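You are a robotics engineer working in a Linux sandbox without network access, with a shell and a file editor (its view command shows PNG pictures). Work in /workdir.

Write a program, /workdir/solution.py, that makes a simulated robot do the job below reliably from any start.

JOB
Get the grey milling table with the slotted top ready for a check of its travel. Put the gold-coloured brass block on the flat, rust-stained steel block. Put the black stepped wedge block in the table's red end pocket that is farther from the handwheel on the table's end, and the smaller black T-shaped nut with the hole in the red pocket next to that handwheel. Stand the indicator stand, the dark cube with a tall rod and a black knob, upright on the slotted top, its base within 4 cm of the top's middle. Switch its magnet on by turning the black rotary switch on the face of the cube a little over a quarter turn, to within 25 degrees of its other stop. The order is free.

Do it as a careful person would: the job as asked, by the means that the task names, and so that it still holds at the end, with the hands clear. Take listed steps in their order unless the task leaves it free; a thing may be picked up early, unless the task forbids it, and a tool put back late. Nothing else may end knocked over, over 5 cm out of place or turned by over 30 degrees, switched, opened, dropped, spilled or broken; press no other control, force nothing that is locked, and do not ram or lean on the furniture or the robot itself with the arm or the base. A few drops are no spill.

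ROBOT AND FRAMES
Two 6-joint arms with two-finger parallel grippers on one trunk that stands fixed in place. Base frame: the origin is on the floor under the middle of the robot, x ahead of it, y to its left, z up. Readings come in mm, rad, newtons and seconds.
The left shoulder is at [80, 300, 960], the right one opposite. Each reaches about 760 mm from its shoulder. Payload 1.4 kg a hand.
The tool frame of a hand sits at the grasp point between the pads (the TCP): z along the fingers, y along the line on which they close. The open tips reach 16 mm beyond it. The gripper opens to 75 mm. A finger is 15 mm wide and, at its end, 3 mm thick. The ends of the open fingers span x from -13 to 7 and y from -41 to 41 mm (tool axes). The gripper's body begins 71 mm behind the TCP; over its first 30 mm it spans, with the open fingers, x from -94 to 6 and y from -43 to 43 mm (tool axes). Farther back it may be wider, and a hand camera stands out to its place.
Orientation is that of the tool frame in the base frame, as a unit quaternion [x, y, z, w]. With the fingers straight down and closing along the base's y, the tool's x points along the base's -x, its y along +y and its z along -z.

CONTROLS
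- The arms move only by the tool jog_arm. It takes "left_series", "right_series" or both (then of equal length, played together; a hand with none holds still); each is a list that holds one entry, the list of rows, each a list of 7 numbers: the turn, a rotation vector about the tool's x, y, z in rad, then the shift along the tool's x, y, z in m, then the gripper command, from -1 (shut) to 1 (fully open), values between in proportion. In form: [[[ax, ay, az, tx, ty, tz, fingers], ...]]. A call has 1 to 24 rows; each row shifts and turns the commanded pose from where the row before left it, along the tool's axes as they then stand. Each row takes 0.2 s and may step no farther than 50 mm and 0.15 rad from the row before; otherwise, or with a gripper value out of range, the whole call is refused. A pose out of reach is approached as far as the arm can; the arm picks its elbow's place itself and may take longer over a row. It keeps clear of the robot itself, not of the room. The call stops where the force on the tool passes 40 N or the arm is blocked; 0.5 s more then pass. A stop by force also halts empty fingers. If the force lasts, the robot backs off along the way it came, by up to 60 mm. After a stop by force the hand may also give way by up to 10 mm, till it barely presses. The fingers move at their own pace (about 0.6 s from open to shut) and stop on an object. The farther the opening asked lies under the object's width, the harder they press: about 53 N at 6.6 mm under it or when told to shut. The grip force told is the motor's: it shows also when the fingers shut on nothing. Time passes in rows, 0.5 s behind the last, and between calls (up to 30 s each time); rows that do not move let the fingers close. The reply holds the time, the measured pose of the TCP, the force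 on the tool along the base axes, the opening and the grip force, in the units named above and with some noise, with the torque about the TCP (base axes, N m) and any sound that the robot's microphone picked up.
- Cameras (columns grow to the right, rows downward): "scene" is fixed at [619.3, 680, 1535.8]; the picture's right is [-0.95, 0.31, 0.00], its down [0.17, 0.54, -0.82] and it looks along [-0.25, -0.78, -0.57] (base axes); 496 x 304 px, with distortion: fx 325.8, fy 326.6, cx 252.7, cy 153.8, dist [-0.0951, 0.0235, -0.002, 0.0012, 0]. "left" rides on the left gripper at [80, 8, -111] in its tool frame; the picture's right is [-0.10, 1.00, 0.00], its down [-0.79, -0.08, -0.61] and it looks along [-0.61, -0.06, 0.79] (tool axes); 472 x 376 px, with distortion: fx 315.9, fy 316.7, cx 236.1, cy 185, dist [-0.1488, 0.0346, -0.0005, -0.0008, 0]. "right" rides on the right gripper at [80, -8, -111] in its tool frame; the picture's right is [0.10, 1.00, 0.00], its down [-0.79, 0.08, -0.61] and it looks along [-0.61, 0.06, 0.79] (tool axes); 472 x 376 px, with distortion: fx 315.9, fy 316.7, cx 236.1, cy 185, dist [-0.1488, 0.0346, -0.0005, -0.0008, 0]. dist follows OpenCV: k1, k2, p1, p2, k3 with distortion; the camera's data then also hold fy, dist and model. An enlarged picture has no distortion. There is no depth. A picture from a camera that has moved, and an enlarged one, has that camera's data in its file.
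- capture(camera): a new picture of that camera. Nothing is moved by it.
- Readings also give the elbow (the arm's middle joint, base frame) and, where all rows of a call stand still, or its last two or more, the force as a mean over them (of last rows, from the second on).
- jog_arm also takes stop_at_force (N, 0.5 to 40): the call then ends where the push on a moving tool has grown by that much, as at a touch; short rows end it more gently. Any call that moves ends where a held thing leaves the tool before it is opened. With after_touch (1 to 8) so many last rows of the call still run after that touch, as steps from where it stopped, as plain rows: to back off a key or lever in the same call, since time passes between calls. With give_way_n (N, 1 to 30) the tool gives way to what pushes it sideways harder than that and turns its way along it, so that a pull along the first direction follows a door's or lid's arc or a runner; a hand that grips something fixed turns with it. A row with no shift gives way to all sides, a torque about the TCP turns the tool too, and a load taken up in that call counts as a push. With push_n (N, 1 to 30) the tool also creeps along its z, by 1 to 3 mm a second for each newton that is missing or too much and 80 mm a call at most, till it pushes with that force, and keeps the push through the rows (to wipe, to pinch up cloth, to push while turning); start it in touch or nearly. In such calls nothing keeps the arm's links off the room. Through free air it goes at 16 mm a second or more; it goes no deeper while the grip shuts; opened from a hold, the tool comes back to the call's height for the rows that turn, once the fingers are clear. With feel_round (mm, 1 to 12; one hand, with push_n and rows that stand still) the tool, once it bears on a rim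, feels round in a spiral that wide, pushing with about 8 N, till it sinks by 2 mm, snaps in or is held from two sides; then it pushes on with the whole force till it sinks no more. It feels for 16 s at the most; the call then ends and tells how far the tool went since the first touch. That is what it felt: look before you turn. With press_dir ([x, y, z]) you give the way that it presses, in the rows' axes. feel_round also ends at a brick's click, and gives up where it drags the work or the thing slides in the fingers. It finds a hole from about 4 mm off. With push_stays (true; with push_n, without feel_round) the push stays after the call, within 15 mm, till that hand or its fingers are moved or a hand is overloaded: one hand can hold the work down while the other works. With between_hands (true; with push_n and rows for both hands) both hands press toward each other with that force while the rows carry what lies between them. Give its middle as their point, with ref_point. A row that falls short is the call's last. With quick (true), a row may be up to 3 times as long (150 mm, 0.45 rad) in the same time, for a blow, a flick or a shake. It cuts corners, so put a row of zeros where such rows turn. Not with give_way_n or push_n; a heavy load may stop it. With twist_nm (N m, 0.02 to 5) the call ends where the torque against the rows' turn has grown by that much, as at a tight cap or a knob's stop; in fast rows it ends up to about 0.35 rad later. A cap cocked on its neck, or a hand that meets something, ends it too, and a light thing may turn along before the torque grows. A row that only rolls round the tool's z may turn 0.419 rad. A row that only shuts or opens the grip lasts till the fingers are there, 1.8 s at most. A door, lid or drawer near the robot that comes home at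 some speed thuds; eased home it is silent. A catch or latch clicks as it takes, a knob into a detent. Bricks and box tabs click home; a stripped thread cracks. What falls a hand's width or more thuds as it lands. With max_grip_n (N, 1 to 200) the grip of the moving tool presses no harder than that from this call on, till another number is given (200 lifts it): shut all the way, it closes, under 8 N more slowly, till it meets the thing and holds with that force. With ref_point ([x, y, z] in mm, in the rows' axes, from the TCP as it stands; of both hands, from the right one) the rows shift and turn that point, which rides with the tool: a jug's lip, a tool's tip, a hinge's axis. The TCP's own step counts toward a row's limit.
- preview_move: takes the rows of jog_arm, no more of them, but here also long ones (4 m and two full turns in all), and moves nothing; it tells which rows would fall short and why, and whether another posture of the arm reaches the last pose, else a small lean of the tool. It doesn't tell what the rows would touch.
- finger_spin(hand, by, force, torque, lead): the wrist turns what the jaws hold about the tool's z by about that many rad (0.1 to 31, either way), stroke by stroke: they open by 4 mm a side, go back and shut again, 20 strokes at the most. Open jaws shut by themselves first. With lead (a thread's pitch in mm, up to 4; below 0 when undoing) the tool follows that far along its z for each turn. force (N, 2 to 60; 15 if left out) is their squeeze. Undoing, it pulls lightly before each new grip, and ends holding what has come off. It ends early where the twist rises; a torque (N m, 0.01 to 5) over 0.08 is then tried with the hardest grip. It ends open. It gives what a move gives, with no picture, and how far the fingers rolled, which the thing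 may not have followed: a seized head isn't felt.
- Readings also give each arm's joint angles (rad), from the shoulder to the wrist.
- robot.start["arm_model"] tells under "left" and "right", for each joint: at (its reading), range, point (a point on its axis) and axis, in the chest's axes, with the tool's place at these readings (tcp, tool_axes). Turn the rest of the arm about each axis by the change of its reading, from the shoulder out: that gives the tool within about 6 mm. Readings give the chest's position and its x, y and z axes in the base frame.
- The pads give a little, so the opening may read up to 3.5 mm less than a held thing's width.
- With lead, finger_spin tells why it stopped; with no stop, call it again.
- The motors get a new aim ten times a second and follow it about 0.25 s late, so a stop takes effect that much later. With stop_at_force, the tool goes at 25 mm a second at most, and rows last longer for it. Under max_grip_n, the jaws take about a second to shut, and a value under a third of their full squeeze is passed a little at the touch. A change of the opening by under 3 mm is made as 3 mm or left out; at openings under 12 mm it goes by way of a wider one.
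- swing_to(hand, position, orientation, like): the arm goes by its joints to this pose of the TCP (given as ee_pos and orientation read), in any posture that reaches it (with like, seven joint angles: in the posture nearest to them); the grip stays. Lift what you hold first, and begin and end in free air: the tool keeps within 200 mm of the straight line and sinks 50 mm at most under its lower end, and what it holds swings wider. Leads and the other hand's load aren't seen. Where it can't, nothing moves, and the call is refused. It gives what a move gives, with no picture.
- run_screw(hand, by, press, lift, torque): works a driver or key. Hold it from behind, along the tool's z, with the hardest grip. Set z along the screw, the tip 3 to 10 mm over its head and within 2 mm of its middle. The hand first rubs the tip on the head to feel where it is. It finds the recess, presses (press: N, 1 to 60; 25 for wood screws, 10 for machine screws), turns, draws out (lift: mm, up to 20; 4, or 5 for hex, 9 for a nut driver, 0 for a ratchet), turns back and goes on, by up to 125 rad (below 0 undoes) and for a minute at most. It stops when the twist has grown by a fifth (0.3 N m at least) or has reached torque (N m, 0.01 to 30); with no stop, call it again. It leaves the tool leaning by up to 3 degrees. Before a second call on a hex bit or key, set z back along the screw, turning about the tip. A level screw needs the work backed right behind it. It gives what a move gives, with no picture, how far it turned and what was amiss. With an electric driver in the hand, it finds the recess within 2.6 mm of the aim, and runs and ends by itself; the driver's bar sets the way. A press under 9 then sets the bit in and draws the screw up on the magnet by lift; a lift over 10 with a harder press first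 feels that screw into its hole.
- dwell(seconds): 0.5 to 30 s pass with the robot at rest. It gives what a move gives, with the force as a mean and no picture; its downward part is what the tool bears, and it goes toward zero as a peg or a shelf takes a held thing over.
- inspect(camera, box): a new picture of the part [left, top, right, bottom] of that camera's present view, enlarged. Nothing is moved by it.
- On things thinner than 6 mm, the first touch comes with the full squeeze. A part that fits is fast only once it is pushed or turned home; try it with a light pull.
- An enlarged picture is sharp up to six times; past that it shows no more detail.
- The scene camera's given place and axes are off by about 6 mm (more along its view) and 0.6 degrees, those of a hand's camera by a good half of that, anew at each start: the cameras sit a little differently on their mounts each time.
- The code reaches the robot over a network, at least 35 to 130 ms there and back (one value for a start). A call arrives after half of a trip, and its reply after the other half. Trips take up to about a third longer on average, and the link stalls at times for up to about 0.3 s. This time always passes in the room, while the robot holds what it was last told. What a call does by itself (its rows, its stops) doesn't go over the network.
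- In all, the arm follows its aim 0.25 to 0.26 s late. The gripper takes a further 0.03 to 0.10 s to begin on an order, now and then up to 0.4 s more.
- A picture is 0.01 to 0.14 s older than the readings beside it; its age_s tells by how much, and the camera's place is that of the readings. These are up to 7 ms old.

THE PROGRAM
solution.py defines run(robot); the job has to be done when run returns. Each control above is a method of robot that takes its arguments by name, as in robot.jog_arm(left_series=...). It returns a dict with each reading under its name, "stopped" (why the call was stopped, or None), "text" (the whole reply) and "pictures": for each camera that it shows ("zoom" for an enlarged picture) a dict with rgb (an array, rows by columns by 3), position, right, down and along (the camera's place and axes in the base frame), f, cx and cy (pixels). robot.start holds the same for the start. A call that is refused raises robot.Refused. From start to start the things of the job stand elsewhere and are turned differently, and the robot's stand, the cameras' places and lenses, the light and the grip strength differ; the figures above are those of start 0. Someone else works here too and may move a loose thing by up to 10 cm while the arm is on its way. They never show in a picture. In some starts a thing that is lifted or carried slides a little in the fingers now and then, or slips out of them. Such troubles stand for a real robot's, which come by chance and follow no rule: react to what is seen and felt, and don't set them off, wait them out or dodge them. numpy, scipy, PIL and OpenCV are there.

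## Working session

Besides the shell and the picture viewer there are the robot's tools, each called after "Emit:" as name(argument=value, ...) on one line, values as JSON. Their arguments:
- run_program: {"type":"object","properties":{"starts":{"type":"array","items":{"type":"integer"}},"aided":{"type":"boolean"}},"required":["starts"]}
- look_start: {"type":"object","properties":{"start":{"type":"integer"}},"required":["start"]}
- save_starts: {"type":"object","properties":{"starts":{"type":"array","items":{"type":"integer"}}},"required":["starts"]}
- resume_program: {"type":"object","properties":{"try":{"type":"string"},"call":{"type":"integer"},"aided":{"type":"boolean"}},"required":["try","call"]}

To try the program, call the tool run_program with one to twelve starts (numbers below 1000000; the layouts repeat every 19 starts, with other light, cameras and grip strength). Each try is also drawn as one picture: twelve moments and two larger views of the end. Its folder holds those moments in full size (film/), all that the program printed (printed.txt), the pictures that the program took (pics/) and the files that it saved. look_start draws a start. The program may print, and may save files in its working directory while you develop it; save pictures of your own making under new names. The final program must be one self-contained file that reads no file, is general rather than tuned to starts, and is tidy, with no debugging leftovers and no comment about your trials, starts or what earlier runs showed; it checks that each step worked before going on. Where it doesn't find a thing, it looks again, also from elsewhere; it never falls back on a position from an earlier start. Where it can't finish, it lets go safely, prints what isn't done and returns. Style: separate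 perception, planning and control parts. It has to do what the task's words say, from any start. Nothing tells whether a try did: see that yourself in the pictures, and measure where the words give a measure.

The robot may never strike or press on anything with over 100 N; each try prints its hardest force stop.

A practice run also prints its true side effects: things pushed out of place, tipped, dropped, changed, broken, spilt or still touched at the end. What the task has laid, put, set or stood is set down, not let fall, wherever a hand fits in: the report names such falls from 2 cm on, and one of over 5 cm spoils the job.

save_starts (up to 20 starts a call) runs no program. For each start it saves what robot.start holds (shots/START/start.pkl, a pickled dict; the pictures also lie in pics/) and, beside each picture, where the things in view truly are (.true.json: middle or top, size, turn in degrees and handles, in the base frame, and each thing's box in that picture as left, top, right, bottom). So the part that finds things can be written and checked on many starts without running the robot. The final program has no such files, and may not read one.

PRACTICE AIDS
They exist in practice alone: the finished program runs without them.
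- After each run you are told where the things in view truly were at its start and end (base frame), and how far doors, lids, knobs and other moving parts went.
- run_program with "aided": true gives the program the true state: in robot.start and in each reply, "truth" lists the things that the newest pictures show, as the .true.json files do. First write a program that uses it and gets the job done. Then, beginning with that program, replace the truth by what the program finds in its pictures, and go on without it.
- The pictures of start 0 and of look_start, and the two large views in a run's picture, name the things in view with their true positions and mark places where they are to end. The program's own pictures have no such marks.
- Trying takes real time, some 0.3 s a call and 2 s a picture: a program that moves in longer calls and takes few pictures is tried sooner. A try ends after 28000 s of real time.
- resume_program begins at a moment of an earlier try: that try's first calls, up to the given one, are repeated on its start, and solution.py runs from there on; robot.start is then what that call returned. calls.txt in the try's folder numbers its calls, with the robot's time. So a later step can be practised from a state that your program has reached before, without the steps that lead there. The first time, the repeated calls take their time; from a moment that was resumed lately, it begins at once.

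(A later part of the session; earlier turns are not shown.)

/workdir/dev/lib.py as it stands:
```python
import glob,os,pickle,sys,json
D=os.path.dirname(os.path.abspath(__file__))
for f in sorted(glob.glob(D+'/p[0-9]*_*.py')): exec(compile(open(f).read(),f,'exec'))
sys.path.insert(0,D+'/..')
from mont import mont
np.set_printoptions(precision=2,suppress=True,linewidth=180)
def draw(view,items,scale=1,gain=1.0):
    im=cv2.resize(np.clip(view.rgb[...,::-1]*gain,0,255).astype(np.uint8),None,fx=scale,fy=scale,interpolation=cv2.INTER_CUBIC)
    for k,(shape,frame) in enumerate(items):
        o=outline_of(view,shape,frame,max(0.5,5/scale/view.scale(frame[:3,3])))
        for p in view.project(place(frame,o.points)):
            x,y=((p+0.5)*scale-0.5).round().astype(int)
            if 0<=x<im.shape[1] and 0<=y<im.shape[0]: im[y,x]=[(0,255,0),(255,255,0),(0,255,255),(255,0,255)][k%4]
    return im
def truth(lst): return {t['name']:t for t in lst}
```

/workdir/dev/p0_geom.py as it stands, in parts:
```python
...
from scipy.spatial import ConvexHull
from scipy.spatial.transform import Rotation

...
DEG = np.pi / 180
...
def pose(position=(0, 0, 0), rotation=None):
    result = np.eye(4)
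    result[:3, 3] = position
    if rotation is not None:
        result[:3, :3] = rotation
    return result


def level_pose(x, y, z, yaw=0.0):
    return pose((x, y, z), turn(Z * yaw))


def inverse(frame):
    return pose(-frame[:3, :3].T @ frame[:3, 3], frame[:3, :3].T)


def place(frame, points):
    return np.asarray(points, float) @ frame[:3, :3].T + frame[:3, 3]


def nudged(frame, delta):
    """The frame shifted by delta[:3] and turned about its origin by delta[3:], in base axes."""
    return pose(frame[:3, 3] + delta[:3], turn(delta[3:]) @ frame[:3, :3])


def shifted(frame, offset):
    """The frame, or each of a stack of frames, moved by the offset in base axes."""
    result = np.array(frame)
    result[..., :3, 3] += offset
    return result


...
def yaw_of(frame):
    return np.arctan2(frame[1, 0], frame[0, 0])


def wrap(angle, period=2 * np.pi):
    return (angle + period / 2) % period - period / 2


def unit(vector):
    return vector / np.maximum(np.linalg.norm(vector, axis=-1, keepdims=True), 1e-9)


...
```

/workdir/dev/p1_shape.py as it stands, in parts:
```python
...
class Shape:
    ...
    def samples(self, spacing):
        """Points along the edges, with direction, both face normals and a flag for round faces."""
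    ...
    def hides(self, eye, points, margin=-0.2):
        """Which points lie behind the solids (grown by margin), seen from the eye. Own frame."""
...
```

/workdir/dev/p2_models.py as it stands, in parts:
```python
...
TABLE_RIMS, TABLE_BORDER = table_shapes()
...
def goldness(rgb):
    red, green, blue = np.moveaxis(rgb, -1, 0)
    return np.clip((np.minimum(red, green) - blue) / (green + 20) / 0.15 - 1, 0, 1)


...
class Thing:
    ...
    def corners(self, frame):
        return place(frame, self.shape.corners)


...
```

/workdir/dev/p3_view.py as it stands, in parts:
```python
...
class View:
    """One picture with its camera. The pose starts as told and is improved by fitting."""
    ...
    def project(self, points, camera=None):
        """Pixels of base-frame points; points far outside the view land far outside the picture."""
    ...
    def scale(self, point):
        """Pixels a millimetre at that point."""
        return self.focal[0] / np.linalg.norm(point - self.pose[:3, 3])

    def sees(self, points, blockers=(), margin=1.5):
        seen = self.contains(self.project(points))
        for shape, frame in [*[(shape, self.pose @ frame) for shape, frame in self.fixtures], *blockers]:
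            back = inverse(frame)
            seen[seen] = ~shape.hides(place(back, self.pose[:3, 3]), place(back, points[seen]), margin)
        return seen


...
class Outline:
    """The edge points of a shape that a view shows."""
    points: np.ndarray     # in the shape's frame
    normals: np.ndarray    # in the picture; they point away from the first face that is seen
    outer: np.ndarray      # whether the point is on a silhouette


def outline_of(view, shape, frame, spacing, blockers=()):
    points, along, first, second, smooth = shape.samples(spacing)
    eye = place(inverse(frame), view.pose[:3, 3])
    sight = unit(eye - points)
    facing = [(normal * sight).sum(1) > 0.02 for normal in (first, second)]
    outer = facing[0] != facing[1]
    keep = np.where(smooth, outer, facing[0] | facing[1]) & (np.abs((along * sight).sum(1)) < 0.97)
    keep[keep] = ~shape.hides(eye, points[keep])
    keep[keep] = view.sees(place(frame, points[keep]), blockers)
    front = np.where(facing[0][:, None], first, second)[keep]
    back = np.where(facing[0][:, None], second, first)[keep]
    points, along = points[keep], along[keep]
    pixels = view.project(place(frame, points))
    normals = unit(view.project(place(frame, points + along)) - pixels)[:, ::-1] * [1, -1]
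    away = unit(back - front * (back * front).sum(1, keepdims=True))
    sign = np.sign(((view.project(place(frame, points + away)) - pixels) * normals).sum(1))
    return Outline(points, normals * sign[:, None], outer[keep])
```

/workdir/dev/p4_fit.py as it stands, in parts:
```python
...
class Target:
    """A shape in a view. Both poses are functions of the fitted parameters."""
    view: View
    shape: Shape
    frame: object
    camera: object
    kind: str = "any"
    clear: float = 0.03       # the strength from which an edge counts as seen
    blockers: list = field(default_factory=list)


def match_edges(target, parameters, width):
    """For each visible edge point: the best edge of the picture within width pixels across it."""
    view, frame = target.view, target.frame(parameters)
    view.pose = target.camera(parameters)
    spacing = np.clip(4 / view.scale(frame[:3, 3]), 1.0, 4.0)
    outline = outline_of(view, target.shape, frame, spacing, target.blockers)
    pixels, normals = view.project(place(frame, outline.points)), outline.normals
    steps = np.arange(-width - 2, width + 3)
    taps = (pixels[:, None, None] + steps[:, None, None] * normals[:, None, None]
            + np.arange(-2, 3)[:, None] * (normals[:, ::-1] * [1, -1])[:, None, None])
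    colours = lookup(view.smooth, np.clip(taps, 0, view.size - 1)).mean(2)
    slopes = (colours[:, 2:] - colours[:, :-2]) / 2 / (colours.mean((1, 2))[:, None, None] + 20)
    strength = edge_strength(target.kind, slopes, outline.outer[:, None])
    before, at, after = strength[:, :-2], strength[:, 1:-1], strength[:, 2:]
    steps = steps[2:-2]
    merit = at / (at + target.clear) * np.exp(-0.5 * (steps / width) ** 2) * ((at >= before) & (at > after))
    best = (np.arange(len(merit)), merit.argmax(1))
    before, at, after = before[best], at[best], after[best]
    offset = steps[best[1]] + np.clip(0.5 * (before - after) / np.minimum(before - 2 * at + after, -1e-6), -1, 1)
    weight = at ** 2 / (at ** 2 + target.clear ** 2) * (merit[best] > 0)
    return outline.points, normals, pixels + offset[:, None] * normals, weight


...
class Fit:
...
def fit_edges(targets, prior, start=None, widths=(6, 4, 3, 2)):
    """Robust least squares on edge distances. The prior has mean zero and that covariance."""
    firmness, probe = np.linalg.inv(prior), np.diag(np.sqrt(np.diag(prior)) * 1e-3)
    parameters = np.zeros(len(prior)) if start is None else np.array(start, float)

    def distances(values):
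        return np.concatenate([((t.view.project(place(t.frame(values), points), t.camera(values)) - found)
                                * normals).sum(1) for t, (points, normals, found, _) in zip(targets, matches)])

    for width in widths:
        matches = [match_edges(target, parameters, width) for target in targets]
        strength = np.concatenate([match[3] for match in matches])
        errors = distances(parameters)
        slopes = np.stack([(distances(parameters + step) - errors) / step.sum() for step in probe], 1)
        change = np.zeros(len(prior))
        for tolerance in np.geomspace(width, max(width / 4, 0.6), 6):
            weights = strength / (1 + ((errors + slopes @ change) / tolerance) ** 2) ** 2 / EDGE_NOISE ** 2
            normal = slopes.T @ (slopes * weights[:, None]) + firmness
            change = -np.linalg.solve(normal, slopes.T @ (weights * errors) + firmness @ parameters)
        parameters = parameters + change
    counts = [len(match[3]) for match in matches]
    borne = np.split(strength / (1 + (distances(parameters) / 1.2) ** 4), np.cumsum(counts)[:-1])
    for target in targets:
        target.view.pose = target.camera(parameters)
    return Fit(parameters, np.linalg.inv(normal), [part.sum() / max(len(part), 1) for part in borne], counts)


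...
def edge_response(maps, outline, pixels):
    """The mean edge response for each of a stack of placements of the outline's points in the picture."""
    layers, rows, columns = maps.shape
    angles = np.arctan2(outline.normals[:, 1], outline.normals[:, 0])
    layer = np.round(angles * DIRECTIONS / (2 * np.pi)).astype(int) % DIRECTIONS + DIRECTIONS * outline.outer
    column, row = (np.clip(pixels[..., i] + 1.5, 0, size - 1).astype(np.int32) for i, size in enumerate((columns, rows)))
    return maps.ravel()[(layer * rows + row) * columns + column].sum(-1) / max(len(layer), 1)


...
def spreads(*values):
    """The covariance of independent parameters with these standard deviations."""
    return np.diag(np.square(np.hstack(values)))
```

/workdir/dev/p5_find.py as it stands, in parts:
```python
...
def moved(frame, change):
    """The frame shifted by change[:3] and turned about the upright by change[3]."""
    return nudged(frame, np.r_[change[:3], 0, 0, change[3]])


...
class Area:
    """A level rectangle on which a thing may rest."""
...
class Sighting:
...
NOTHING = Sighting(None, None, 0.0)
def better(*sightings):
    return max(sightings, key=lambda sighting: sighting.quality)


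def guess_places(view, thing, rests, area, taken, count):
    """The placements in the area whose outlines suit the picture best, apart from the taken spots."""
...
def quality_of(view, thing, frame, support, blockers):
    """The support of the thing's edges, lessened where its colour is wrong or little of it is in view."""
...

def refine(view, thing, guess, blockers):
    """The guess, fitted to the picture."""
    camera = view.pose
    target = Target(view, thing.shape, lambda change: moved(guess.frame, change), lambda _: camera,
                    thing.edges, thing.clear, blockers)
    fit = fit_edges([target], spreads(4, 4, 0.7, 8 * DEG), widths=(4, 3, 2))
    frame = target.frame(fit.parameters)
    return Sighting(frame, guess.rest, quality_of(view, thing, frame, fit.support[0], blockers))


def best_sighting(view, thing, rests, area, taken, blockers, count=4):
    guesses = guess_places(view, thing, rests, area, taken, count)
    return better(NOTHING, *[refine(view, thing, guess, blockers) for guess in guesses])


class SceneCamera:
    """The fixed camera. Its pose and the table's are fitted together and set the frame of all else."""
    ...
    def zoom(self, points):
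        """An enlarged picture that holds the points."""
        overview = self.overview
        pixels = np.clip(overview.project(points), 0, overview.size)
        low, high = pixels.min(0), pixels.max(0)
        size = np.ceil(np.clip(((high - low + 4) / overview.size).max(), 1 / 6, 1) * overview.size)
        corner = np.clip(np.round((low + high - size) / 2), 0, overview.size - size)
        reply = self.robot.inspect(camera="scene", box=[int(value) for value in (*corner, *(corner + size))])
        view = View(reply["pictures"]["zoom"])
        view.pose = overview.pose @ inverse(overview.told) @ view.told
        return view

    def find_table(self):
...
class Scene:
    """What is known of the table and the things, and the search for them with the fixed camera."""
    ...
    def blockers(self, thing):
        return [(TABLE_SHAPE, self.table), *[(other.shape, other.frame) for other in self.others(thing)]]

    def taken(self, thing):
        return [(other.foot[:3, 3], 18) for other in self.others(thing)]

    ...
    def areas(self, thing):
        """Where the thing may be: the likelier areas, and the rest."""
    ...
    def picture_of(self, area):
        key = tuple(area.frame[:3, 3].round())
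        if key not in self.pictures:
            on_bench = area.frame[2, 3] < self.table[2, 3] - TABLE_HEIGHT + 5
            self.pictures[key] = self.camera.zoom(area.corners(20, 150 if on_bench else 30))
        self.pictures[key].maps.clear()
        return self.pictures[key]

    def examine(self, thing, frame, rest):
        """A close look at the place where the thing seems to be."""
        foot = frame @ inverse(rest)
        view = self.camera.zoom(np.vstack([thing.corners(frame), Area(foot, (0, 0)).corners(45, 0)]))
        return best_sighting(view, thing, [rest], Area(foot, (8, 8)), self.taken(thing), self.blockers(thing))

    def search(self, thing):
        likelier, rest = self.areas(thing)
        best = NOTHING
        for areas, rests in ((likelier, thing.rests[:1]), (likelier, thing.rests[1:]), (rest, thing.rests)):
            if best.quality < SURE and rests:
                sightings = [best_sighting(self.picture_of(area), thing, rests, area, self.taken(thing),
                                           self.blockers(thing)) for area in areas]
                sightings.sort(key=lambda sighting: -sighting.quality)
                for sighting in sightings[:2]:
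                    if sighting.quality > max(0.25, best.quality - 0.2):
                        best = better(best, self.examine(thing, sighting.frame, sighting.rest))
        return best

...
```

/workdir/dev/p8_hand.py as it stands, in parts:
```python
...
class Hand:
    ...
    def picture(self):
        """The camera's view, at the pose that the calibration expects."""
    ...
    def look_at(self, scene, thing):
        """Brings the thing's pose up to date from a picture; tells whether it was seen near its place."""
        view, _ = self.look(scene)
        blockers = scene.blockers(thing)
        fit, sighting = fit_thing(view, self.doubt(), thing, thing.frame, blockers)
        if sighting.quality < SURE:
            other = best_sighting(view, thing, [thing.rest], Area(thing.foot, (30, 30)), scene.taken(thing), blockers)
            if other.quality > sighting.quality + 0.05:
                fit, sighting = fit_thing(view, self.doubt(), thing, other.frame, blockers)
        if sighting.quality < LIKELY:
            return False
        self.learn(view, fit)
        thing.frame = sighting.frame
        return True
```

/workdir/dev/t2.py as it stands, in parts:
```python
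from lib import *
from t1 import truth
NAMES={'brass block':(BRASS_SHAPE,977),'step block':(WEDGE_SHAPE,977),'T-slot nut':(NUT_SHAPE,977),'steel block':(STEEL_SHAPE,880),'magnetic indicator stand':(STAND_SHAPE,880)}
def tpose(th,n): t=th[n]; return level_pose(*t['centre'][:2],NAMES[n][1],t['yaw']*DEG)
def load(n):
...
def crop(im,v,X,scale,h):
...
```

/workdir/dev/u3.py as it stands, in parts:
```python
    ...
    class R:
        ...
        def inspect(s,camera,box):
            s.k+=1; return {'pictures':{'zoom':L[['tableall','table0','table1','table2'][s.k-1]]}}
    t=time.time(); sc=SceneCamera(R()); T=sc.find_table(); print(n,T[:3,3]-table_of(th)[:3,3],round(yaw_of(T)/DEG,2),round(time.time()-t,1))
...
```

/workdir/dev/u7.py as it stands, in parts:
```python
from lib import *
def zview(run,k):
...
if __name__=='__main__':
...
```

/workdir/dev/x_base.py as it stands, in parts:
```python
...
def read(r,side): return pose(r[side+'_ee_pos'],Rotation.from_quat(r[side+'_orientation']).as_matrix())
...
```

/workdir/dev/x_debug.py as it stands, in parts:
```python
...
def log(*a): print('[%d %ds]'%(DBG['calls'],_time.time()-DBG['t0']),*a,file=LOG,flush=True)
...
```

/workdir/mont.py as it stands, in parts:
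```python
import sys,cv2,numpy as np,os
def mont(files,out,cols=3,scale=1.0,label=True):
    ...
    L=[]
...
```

View /workdir/v/a.png

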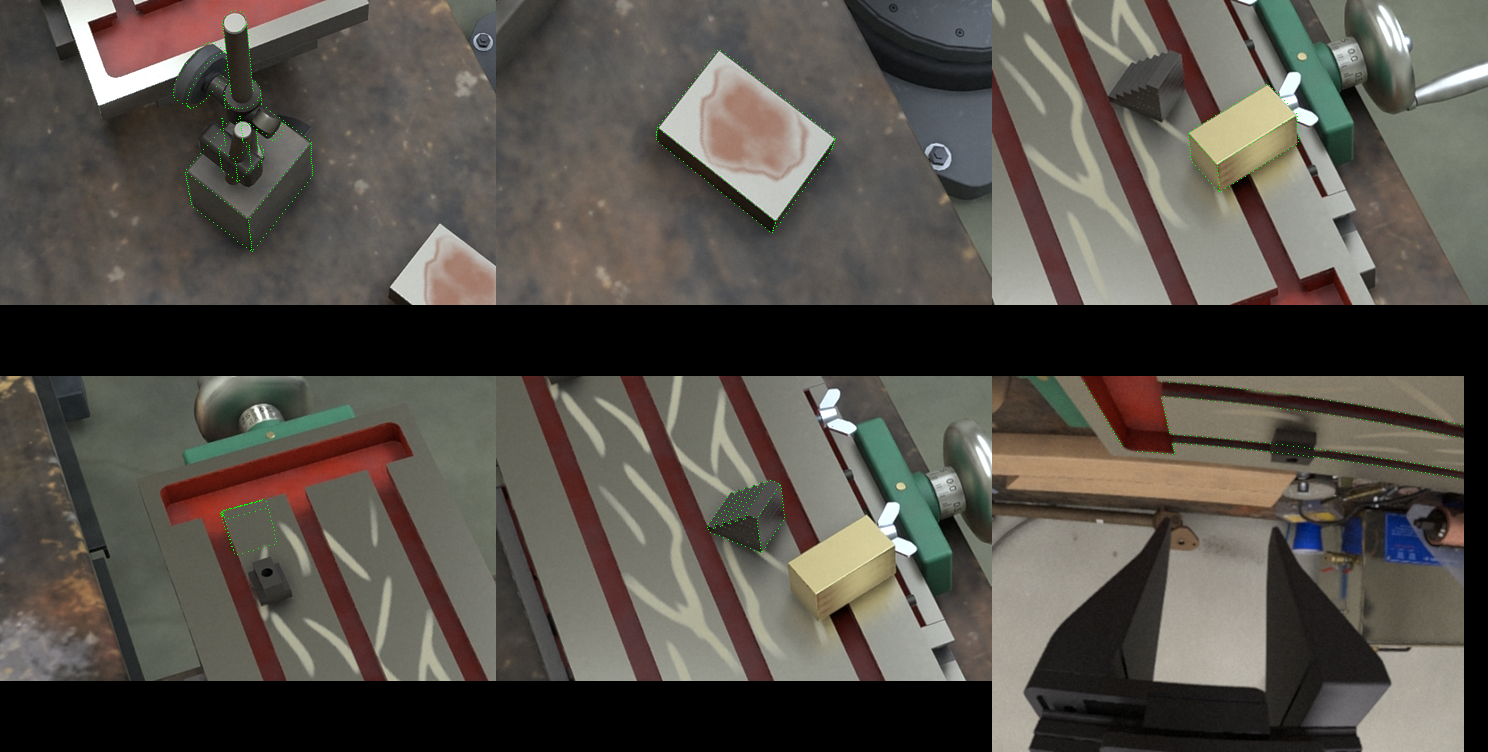

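```bash
cd /workdir/dev; python3 - <<'E'
s=open('p3_view.py').read()
s=s.replace('''    outer: np.ndarray      # whether the point is on a silhouette
''','''    outer: np.ndarray      # whether the point is on a silhouette
    weights: np.ndarray    # less for inner edges and where edges crowd together; their sum is 1
''')
s=s.replace('''    return Outline(points, normals * sign[:, None], outer[keep])''','''    reach = max(0.7 * spacing * view.scale(frame[:3, 3]), 2.5)
    weights = np.where(outer[keep], 1, 0.4) / np.exp(-0.5 * (cdist(pixels, pixels) / reach) ** 2).sum(1)
    return Outline(points, normals * sign[:, None], outer[keep], weights / max(weights.sum(), 1e-9))''')
open('p3_view.py','w').write(s)
s=open('p0_geom.py').read()
s=s.replace("from scipy.spatial.transform","from scipy.spatial.distance import cdist\nfrom scipy.spatial.transform")
open('p0_geom.py','w').write(s)
s=open('p4_fit.py').read()
s=s.replace("    return outline.points, normals, pixels + offset[:, None] * normals, weight\n","    return outline.points, normals, pixels + offset[:, None] * normals, weight * outline.weights\n")
s=s.replace("strength = np.concatenate([match[3] for match in matches])","strength = np.concatenate([match[3] * len(match[3]) for match in matches])")
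s=s.replace('''    borne = np.split(strength / (1 + (distances(parameters) / 1.2) ** 4), np.cumsum(counts)[:-1])
    for target in targets:
        target.view.pose = target.camera(parameters)
    return Fit(parameters, np.linalg.inv(normal), [part.sum() / max(len(part), 1) for part in borne], counts)
''','''    support = []
    for target, match, errors in zip(targets, matches, np.split(distances(parameters), np.cumsum(counts)[:-1])):
        target.view.pose = target.camera(parameters)
        tolerance = np.clip(0.8 * target.view.scale(target.frame(parameters)[:3, 3]), 1.2, 1.8)
        support.append((match[3] / (1 + (errors / tolerance) ** 4)).sum())
    return Fit(parameters, np.linalg.inv(normal), support, counts)
''')
s=s.replace(".sum(-1) / max(len(layer), 1)"," @ outline.weights.astype(np.float32)")
open('p4_fit.py','w').write(s)
s=open('p2_models.py').read()
s=s.replace("(green + 20) / 0.15 - 1, 0, 1)","(green + 20) / 0.12 - 0.8, 0, 1)")
open('p2_models.py','w').write(s)
E
cat > u8.py <<'E'
# offline survey on saved zooms: per area best sighting, true vs false quality
from u7 import *
import time
NM={'brass block':'brass block','steel block':'steel block','wedge block':'step block','T-nut':'T-slot nut','indicator stand':'magnetic indicator stand'}
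class Replay:
    def __init__(s,run):
        s.views=[]
        for f in sorted(glob.glob(f'../runs/{run}/z*.pkl'))[4:int(os.environ.get('NZ',40))]:
            d=pickle.load(open(f,'rb')); s.views.append(d)
    def zoom(s,points):
        c=np.r_[points.min(0),points.max(0)]
        def cost(d):
            v=View(d['pic']); v.pose=d['pose']; px=v.project(points); out=np.maximum(np.maximum(-px,px-v.size),0).max()
            return out/100-np.log(v.focal[0])
        d=min(s.views,key=cost); v=View(d['pic']); v.pose=d['pose']; return v
def scene_of(run):
    D=pickle.load(open(f'../runs/{run}/table.pkl','rb')); sc=Scene(None); sc.table=T=D['table']; sc.camera=Replay(run); th=D['truth']
    fwd=T@inverse(pose((np.array(th['left red pocket']['top'])+th['right red pocket']['top'])/2+[0,0,16]))
    tr={t:fwd@level_pose(*th[NM[t.name]]['centre'][:2],th[NM[t.name]]['foot_top_z'][0],th[NM[t.name]]['yaw']*DEG) for t in sc.things if NM[t.name] in th}
    return sc,tr
if __name__=='__main__':
  for run in sys.argv[1:]:
    sc,tr=scene_of(run); print(run)
    for t in sc.things:
        if t not in tr: continue
        t0=time.time(); out=[]
        for a in sc.areas(t)[0]:
            s=best_sighting(sc.picture_of(a),t,t.rests[:1],a,sc.taken(t),sc.blockers(t))
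            if s.frame is None: continue
            good=np.linalg.norm(s.frame[:3,3]-tr[t][:3,3])<4 and abs(wrap(yaw_of(s.frame)-yaw_of(tr[t]),t.period))<0.2
            out.append((s.quality,good,s))
        out.sort(key=lambda o:-o[0]); t1=time.time()-t0
        ex=[sc.examine(t,o[2].frame,o[2].rest).quality for o in out[:3]]
        print('  %-6s'%t.name[:5],' '.join('%s%.2f'%('*' if g else '',q) for q,g,_ in out),'| close',np.round(ex,2),'%.0fs'%t1)
        t.frame,t.rest=tr[t],np.eye(4)
E
python3 u8.py 007_start6; timeout 300 python3 -u u3.py | cut -c1-150
```

```text
007_start6
  indic  *0.64 *0.61 0.33 0.32 | close [0.51 0.51 0.34] 12s
  steel  *0.87 *0.86 0.25 0.23 | close [0.81 0.81 0.17] 5s
  brass  *0.82 0.37 0.30 0.28 0.02 0.01 | close [0.85 0.35 0.29] 4s
  wedge  *0.59 0.47 0.10 0.08 0.05 0.00 | close [0.57 0.46 0.28] 10s
  T-nut  *0.72 0.38 0.21 0.08 0.00 0.00 | close [0.72 0.37 0.11] 6s
9 [-2.66 -8.9  -1.23] 0.24 7.7
   brass block ['0.33 [  26.7 -328.6]   24', '0.07 [  15.3 -177.1]   76', '0.87 [-0.  -0.5]    1'] 2.6
   wedge block ['0.35 [  4.2 -73.8]   28', '0.73 [ 0.  -0.3]    0', '0.49 [ -1.9 211.4]   -6'] 6.9
   T-nut ['0.81 [-0.   0.6]    1', '0.46 [ 8.  76.6]  -43', '0.41 [ -4.  289.9]  -42'] 3.1
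   steel block ['0.81 [ 0.  -0.1]    0', '0.45 [121.7  41.8]   32'] 4.3
   indicator stand ['0.70 [-0.5 -0.8]   -1', '0.61 [2.1 0.4]   -2'] 15.5
12 [-0.37 -7.01 10.52] -0.91 13.9
   brass block ['0.19 [  92.3 -321.2]   80', '0.27 [  3.  -19.3]   10', '0.88 [-0.9  0. ]    1'] 4.2
   wedge block ['0.33 [ -3.1 -94.8]   92', '0.87 [0.1 0.1]    0', '0.33 [-9.5 80. ]  114'] 5.5
   T-nut ['0.80 [-0.8  0.2]    1', '0.58 [ 6.8 87.4]  -26', '0.57 [ -3.4 177.6]   88'] 3.3
   steel block ['0.92 [-0.5  0.2]   -0', '0.49 [146.  111.2]   -2'] 2.8
   indicator stand ['0.70 [-1.7 -1.6]   -4', '0.71 [-1.2 -0.9]   -2'] 5.4
14 [-6.01 -1.06 -7.02] -0.34 13.8
   brass block ['0.35 [  58.3 -345.5]   -1', '0.06 [  63.9 -206.4]  -75', '0.87 [-0.1  0.4]    0'] 2.3
   wedge block ['0.48 [ 108.1 -152.6]   98', '0.68 [0.3 0.4]   -1', '0.21 [110.9 176.7]   62'] 8.6
   T-nut ['0.44 [ 104.  -172.4]   30', '0.91 [0.5 0.4]    0', '0.28 [ 89.6 207.7]  -48'] 8.8
   steel block ['0.95 [ 0.  -0.5]    0', '0.46 [215.2  -4.9]  -60'] 3.5
   indicator stand ['0.40 [-71.4 -87. ]  -59', '0.69 [-0.   0.6]    2'] 13.0
15 [-1.55  6.66 -8.03] -0.17 19.3
   brass block ['0.03 [ -39.4 -327.8]   84', '0.05 [ 48.7 -58.1]   84', '0.91 [0.5 0.3]    0'] 2.1
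   wedge block ['0.22 [-106.2 -223.2]  -74', '0.50 [0.6 0.5]   -0', '0.30 [ -4.5 221.2]  -74'] 5.3
   T-nut ['0.65 [0.8 0.5]    0', '0.49 [ 11.6 167.7]  -12', '0.54 [-40.4 256.5]   23'] 2.8
   steel block ['0.93 [0.3 0.4]    1', '0.44 [ 71.3 -34.1]    3'] 2.6
   indicator stand ['0.51 [-202.9 -123.8]  -25', '0.79 [0.5 0. ]   -0'] 6.5
16 [-2.83  3.97 -2.96] -0.07 9.3
   brass block ['0.02 [ -87.  -311.8]   77', '0.17 [  1.  -30.3]   77', '0.75 [-0.1 -0.1]   -1'] 1.7
   wedge block ['0.26 [-36.4 -93.5]  -98', '0.82 [-0.2  0.5]   -0', '0.29 [ 68.9 102.3] -153'] 9.4
   T-nut ['0.79 [0.4 0.4]   -2', '0.51 [40.5 87.6]   83', '0.60 [102.  196.6]  -84'] 3.6
   steel block ['0.84 [-0.3  0.2]    0', '0.50 [162.9  20.7]  -88'] 2.7
   indicator stand ['0.52 [-164.7  -40.2]  -46', '0.76 [-0.1  0.1]   -0'] 5.5
```

```bash
cd /workdir/dev; cat > u9.py <<'E'
from u8 import *
import t2
def show(v,thing,F,bl,sc=3,h=130):
    cam=v.pose; t=Target(v,thing.shape,lambda c:moved(F,c),lambda _:cam,thing.edges,thing.clear,bl)
    f=fit_edges([t],spreads(4,4,.7,8*DEG),widths=(4,3,2)); F2=moved(F,f.parameters)
    o=outline_of(v,thing.shape,F2,np.clip(4/v.scale(F2[:3,3]),1,4),bl)
    P,N,found,w=match_edges(t,f.parameters,2); w=w/o.weights; e=((v.project(place(F2,P))-found)*N).sum(1)
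    raw=cv2.resize(np.clip(v.rgb[...,::-1]*1.7,0,255).astype(np.uint8),None,fx=sc,fy=sc,interpolation=cv2.INTER_CUBIC); im=raw.copy()
    for p,k,ee in zip(v.project(place(F2,P)),w,e):
        q=tuple(((p+.5)*sc).astype(int).tolist()); cv2.circle(im,q,1,(0,0,255) if k<.5 else (0,255,0) if abs(ee)<1.5 else (255,200,0),-1)
    c=place(F2,thing.shape.corners.mean(0)); print('%.2f'%f.support[0],end=' ')
    return t2.crop(raw,v,c,sc,h),t2.crop(im,v,c,sc,h)
sc,tr=scene_of('007_start6'); A=[]
A.append(show(zview('007_start6',32),sc.wedge,tr[sc.wedge],[]))
A.append(show(zview('007_start6',12),sc.stand,tr[sc.stand],[],1,130))
for n in (15,14,9):
    L=pickle.load(open(f'../runs/005_start{n}/log.pkl','rb')); th=truth(L['start']['truth']); d=pickle.load(open(f'../runs/005_start{n}/cam.pkl','rb'))
    v=View(L['step block']); v.pose=nudged(v.told,d[:6]); A.append(show(v,sc.wedge,shifted(t2.tpose(th,'step block'),Y*1.5),[]))
    if n==15: v=View(L['T-slot nut']); v.pose=nudged(v.told,d[:6]); A.append(show(v,sc.nut,shifted(t2.tpose(th,'T-slot nut'),Y*1.5),[]))
mont([a[0] for a in A]+[a[1] for a in A],'../v/a.png',6)
E
sed -i 's/^from t1 import truth//' t2.py; python3 u9.py
```

```text
0.57 0.51 0.52 0.71 0.64 0.75 
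```

View /workdir/v/a.png

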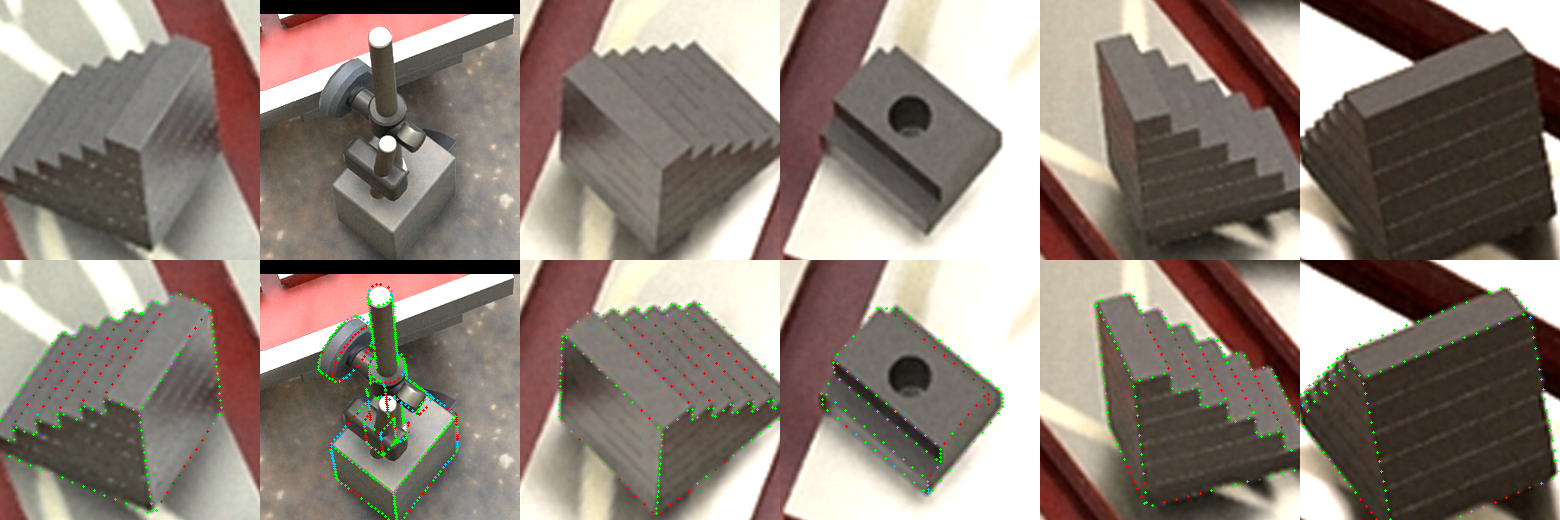

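```bash
cd /workdir/dev; python3 - <<'E'
s=open('p3_view.py').read()
i=s.index('def outline_of')
s=s[:i]+'''def outline_of(view, shape, frame, spacing, blockers=()):
    points, along, first, second, smooth = shape.samples(spacing)
    eye = place(inverse(frame), view.pose[:3, 3])
    sight = unit(eye - points)
    facing = [(normal * sight).sum(1) > 0.02 for normal in (first, second)]
    brink = facing[0] != facing[1]
    keep = np.where(smooth, brink, facing[0] | facing[1]) & (np.abs((along * sight).sum(1)) < 0.97)
    keep[keep] = ~shape.hides(eye, points[keep])
    keep[keep] = view.sees(place(frame, points[keep]), blockers)
    front = np.where(facing[0][:, None], first, second)[keep]
    back = np.where(facing[0][:, None], second, first)[keep]
    points, along, sight, brink = points[keep], along[keep], sight[keep], brink[keep]
    away = unit(back - front * (back * front).sum(1, keepdims=True))
    across = unit(np.cross(along, sight))
    across *= np.sign((across * away).sum(1, keepdims=True))
    outer = brink & ~shape.hides(eye, eye + 2 * (points + across - eye), 0)
    pixels = view.project(place(frame, points))
    normals = unit(view.project(place(frame, points + along)) - pixels)[:, ::-1] * [1, -1]
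    normals *= np.sign(((view.project(place(frame, points + across)) - pixels) * normals).sum(1, keepdims=True))
    reach = max(0.7 * spacing * view.scale(frame[:3, 3]), 2.5)
    crowding = np.exp(-0.5 * (cdist(pixels, pixels) / reach) ** 2).sum(1)
    weights = np.select([outer, brink & bool(shape.solids)], [1, 0.15], 0.5 if shape.solids else 1) / crowding
    return Outline(points, normals, outer, weights / max(weights.sum(), 1e-9))
'''
open('p3_view.py','w').write(s)

s=open('p4_fit.py').read()
s=s.replace('''    blockers: list = field(default_factory=list)
''','''    blockers: list = field(default_factory=list)
    background: tuple = None  # pixels and normals of edges that are there without the shape
''')
s=s.replace('''    return outline.points, normals, pixels + offset[:, None] * normals, weight * outline.weights
''','''    shares = outline.weights
    if target.background is not None:
        known, known_normals = target.background
        alike = (cdist(pixels, known) < 3.5) & (np.abs(normals @ known_normals.T) > 0.94)
        shares = shares * np.where(alike.any(1), 0.1, 1)
        shares /= max(shares.sum(), 0.5)
    return outline.points, normals, pixels + offset[:, None] * normals, weight * shares
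''')
open('p4_fit.py','w').write(s)

s=open('p5_find.py').read()
s=s.replace('''def refine(view, thing, guess, blockers):
    """The guess, fitted to the picture."""
    camera = view.pose
    target = Target(view, thing.shape, lambda change: moved(guess.frame, change), lambda _: camera,
                    thing.edges, thing.clear, blockers)
    fit = fit_edges([target], spreads(4, 4, 0.7, 8 * DEG), widths=(4, 3, 2))
    frame = target.frame(fit.parameters)
    return Sighting(frame, guess.rest, quality_of(view, thing, frame, fit.support[0], blockers))
''','''def table_edges(view, table):
    """The pixels and normals of the table's own edges."""
    pixels, normals = [], []
    for shape in (TABLE_RIMS, TABLE_BORDER):
        outline = outline_of(view, shape, table, 2.0)
        pixels.append(view.project(place(table, outline.points)))
        normals.append(outline.normals)
    return np.vstack(pixels), np.vstack(normals)


def refine(view, thing, guess, blockers, background):
    """The guess, fitted to the picture."""
    camera = view.pose
    target = Target(view, thing.shape, lambda change: moved(guess.frame, change), lambda _: camera,
                    thing.edges, thing.clear, blockers, background)
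    fit = fit_edges([target], spreads(4, 4, 0.7, 8 * DEG), widths=(4, 3, 2))
    frame = target.frame(fit.parameters)
    return Sighting(frame, guess.rest, quality_of(view, thing, frame, fit.support[0], blockers))
''')
s=s.replace('''def best_sighting(view, thing, rests, area, taken, blockers, count=4):
    guesses = guess_places(view, thing, rests, area, taken, count)
    return better(NOTHING, *[refine(view, thing, guess, blockers) for guess in guesses])
''','''def best_sighting(scene, view, thing, rests, area):
    guesses = guess_places(view, thing, rests, area, scene.taken(thing), 5)
    blockers, background = scene.blockers(thing), table_edges(view, scene.table)
    return better(NOTHING, *[refine(view, thing, guess, blockers, background) for guess in guesses])
''')
s=s.replace("best_sighting(view, thing, [rest], Area(foot, (8, 8)), self.taken(thing), self.blockers(thing))","best_sighting(self, view, thing, [rest], Area(foot, (8, 8)))")
s=s.replace('''[best_sighting(self.picture_of(area), thing, rests, area, self.taken(thing),
                                           self.blockers(thing)) for area in areas]''','''[best_sighting(self, self.picture_of(area), thing, rests, area) for area in areas]''')
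open('p5_find.py','w').write(s)
s=open('p8_hand.py').read()
s=s.replace("best_sighting(view, thing, [thing.rest], Area(thing.foot, (30, 30)), scene.taken(thing), blockers)","best_sighting(scene, view, thing, [thing.rest], Area(thing.foot, (30, 30)))")
open('p8_hand.py','w').write(s)
s=open('u8.py').read()
s=s.replace("best_sighting(sc.picture_of(a),t,t.rests[:1],a,sc.taken(t),sc.blockers(t))","best_sighting(sc,sc.picture_of(a),t,t.rests[:1],a)")
open('u8.py','w').write(s)
# convert the older zoom logs to the replay format
from lib import *
for n in (9,12,14,15,16):
    run=f'../runs/005_start{n}'
    L=pickle.load(open(run+'/log.pkl','rb')); th=truth(L['start']['truth'])
    class R:
        k=0
        def capture(s,camera): return L['start']
        def inspect(s,camera,box):
            s.k+=1; return {'pictures':{'zoom':L[['tableall','table0','table1','table2'][s.k-1]]}}
    sc=SceneCamera(R()); T=sc.find_table()
    pickle.dump(dict(table=T,camera=sc.overview.pose,truth=th),open(run+'/table.pkl','wb'))
    for i,k in enumerate(['tableall']*4+[k for k in L if k!='start']): pickle.dump(dict(pic=L[k],pose=sc.overview.pose),open(run+'/z%03d.pkl'%i,'wb'))
E
(python3 u8.py 007_start6 005_start9 005_start12 > /tmp/a.txt 2>&1 & python3 u8.py 005_start14 005_start15 005_start16 > /tmp/b.txt 2>&1; wait; cat /tmp/a.txt /tmp/b.txt)
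```

```text
007_start6
  indic  *0.65 *0.62 0.35 0.34 | close [0.52 0.52 0.25] 13s
  steel  *0.87 *0.87 0.24 0.23 | close [0.83 0.83 0.16] 5s
  brass  *0.83 0.34 0.18 0.17 0.02 0.01 | close [0.84 0.31 0.14] 4s
  wedge  *0.84 0.49 0.11 0.08 0.05 0.00 | close [0.85 0.46 0.1 ] 14s
  T-nut  *0.82 0.41 0.10 0.06 0.00 0.00 | close [0.81 0.42 0.17] 6s
005_start9
  indic  *0.71 0.42 0.42 0.35 | close [0.67 0.42 0.43] 18s
  steel  *0.90 0.37 0.29 0.21 | close [0.91 0.32 0.32] 7s
  brass  *0.88 0.32 0.27 0.09 0.08 0.04 | close [0.87 0.31 0.27] 5s
  wedge  *0.74 0.39 0.36 0.25 0.08 0.05 | close [0.87 0.35 0.35] 12s
  T-nut  *0.81 0.45 0.38 0.05 0.05 0.00 | close [0.83 0.47 0.32] 5s
005_start12
  indic  *0.72 0.62 0.53 0.49 | close [0.73 0.74 0.46] 9s
  steel  *0.92 0.49 0.33 0.01 | close [0.82 0.5  0.15] 4s
  brass  *0.87 0.29 0.22 0.17 0.14 0.12 | close [0.84 0.29 0.29] 6s
  wedge  *0.87 0.47 0.45 0.28 0.05 0.02 | close [0.93 0.4  0.41] 10s
  T-nut  *0.80 0.37 0.24 0.02 0.01 0.00 | close [0.82 0.3  0.25] 4s
005_start14
  indic  *0.67 0.41 0.41 0.38 | close [0.58 0.45 0.47] 14s
  steel  *0.95 0.40 0.33 0.20 | close [0.86 0.18 0.34] 5s
  brass  *0.87 0.32 0.32 0.14 0.05 0.01 | close [0.9  0.31 0.31] 4s
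  wedge  *0.84 0.40 0.34 0.17 0.13 0.08 | close [0.88 0.35 0.41] 14s
  T-nut  *0.90 0.44 0.41 0.15 0.01 0.00 | close [0.9  0.34 0.27] 5s
005_start15
  indic  *0.79 0.52 0.49 0.46 | close [0.64 0.37 0.47] 13s
  steel  *0.93 0.51 0.39 0.29 | close [0.89 0.56 0.31] 5s
  brass  *0.94 0.21 0.15 0.02 0.02 0.01 | close [0.94 0.21 0.14] 4s
  wedge  *0.80 0.37 0.33 0.26 0.08 0.03 | close [0.82 0.37 0.34] 12s
  T-nut  *0.71 0.52 0.46 0.25 0.01 0.01 | close [0.83 0.44 0.35] 6s
005_start16
  indic  *0.78 *0.77 0.55 0.52 | close [0.73 0.73 0.56] 10s
  steel  *0.84 0.46 0.26 | close [0.74 0.4  0.17] 4s
  brass  *0.72 0.13 0.08 0.02 0.01 0.01 | close [0.74 0.14 0.29] 3s
  wedge  *0.82 0.40 0.34 0.32 0.07 0.07 | close [0.87 0.37 0.33] 11s
  T-nut  *0.78 0.47 0.43 0.38 0.02 0.01 | close [0.86 0.48 0.41] 5s
```

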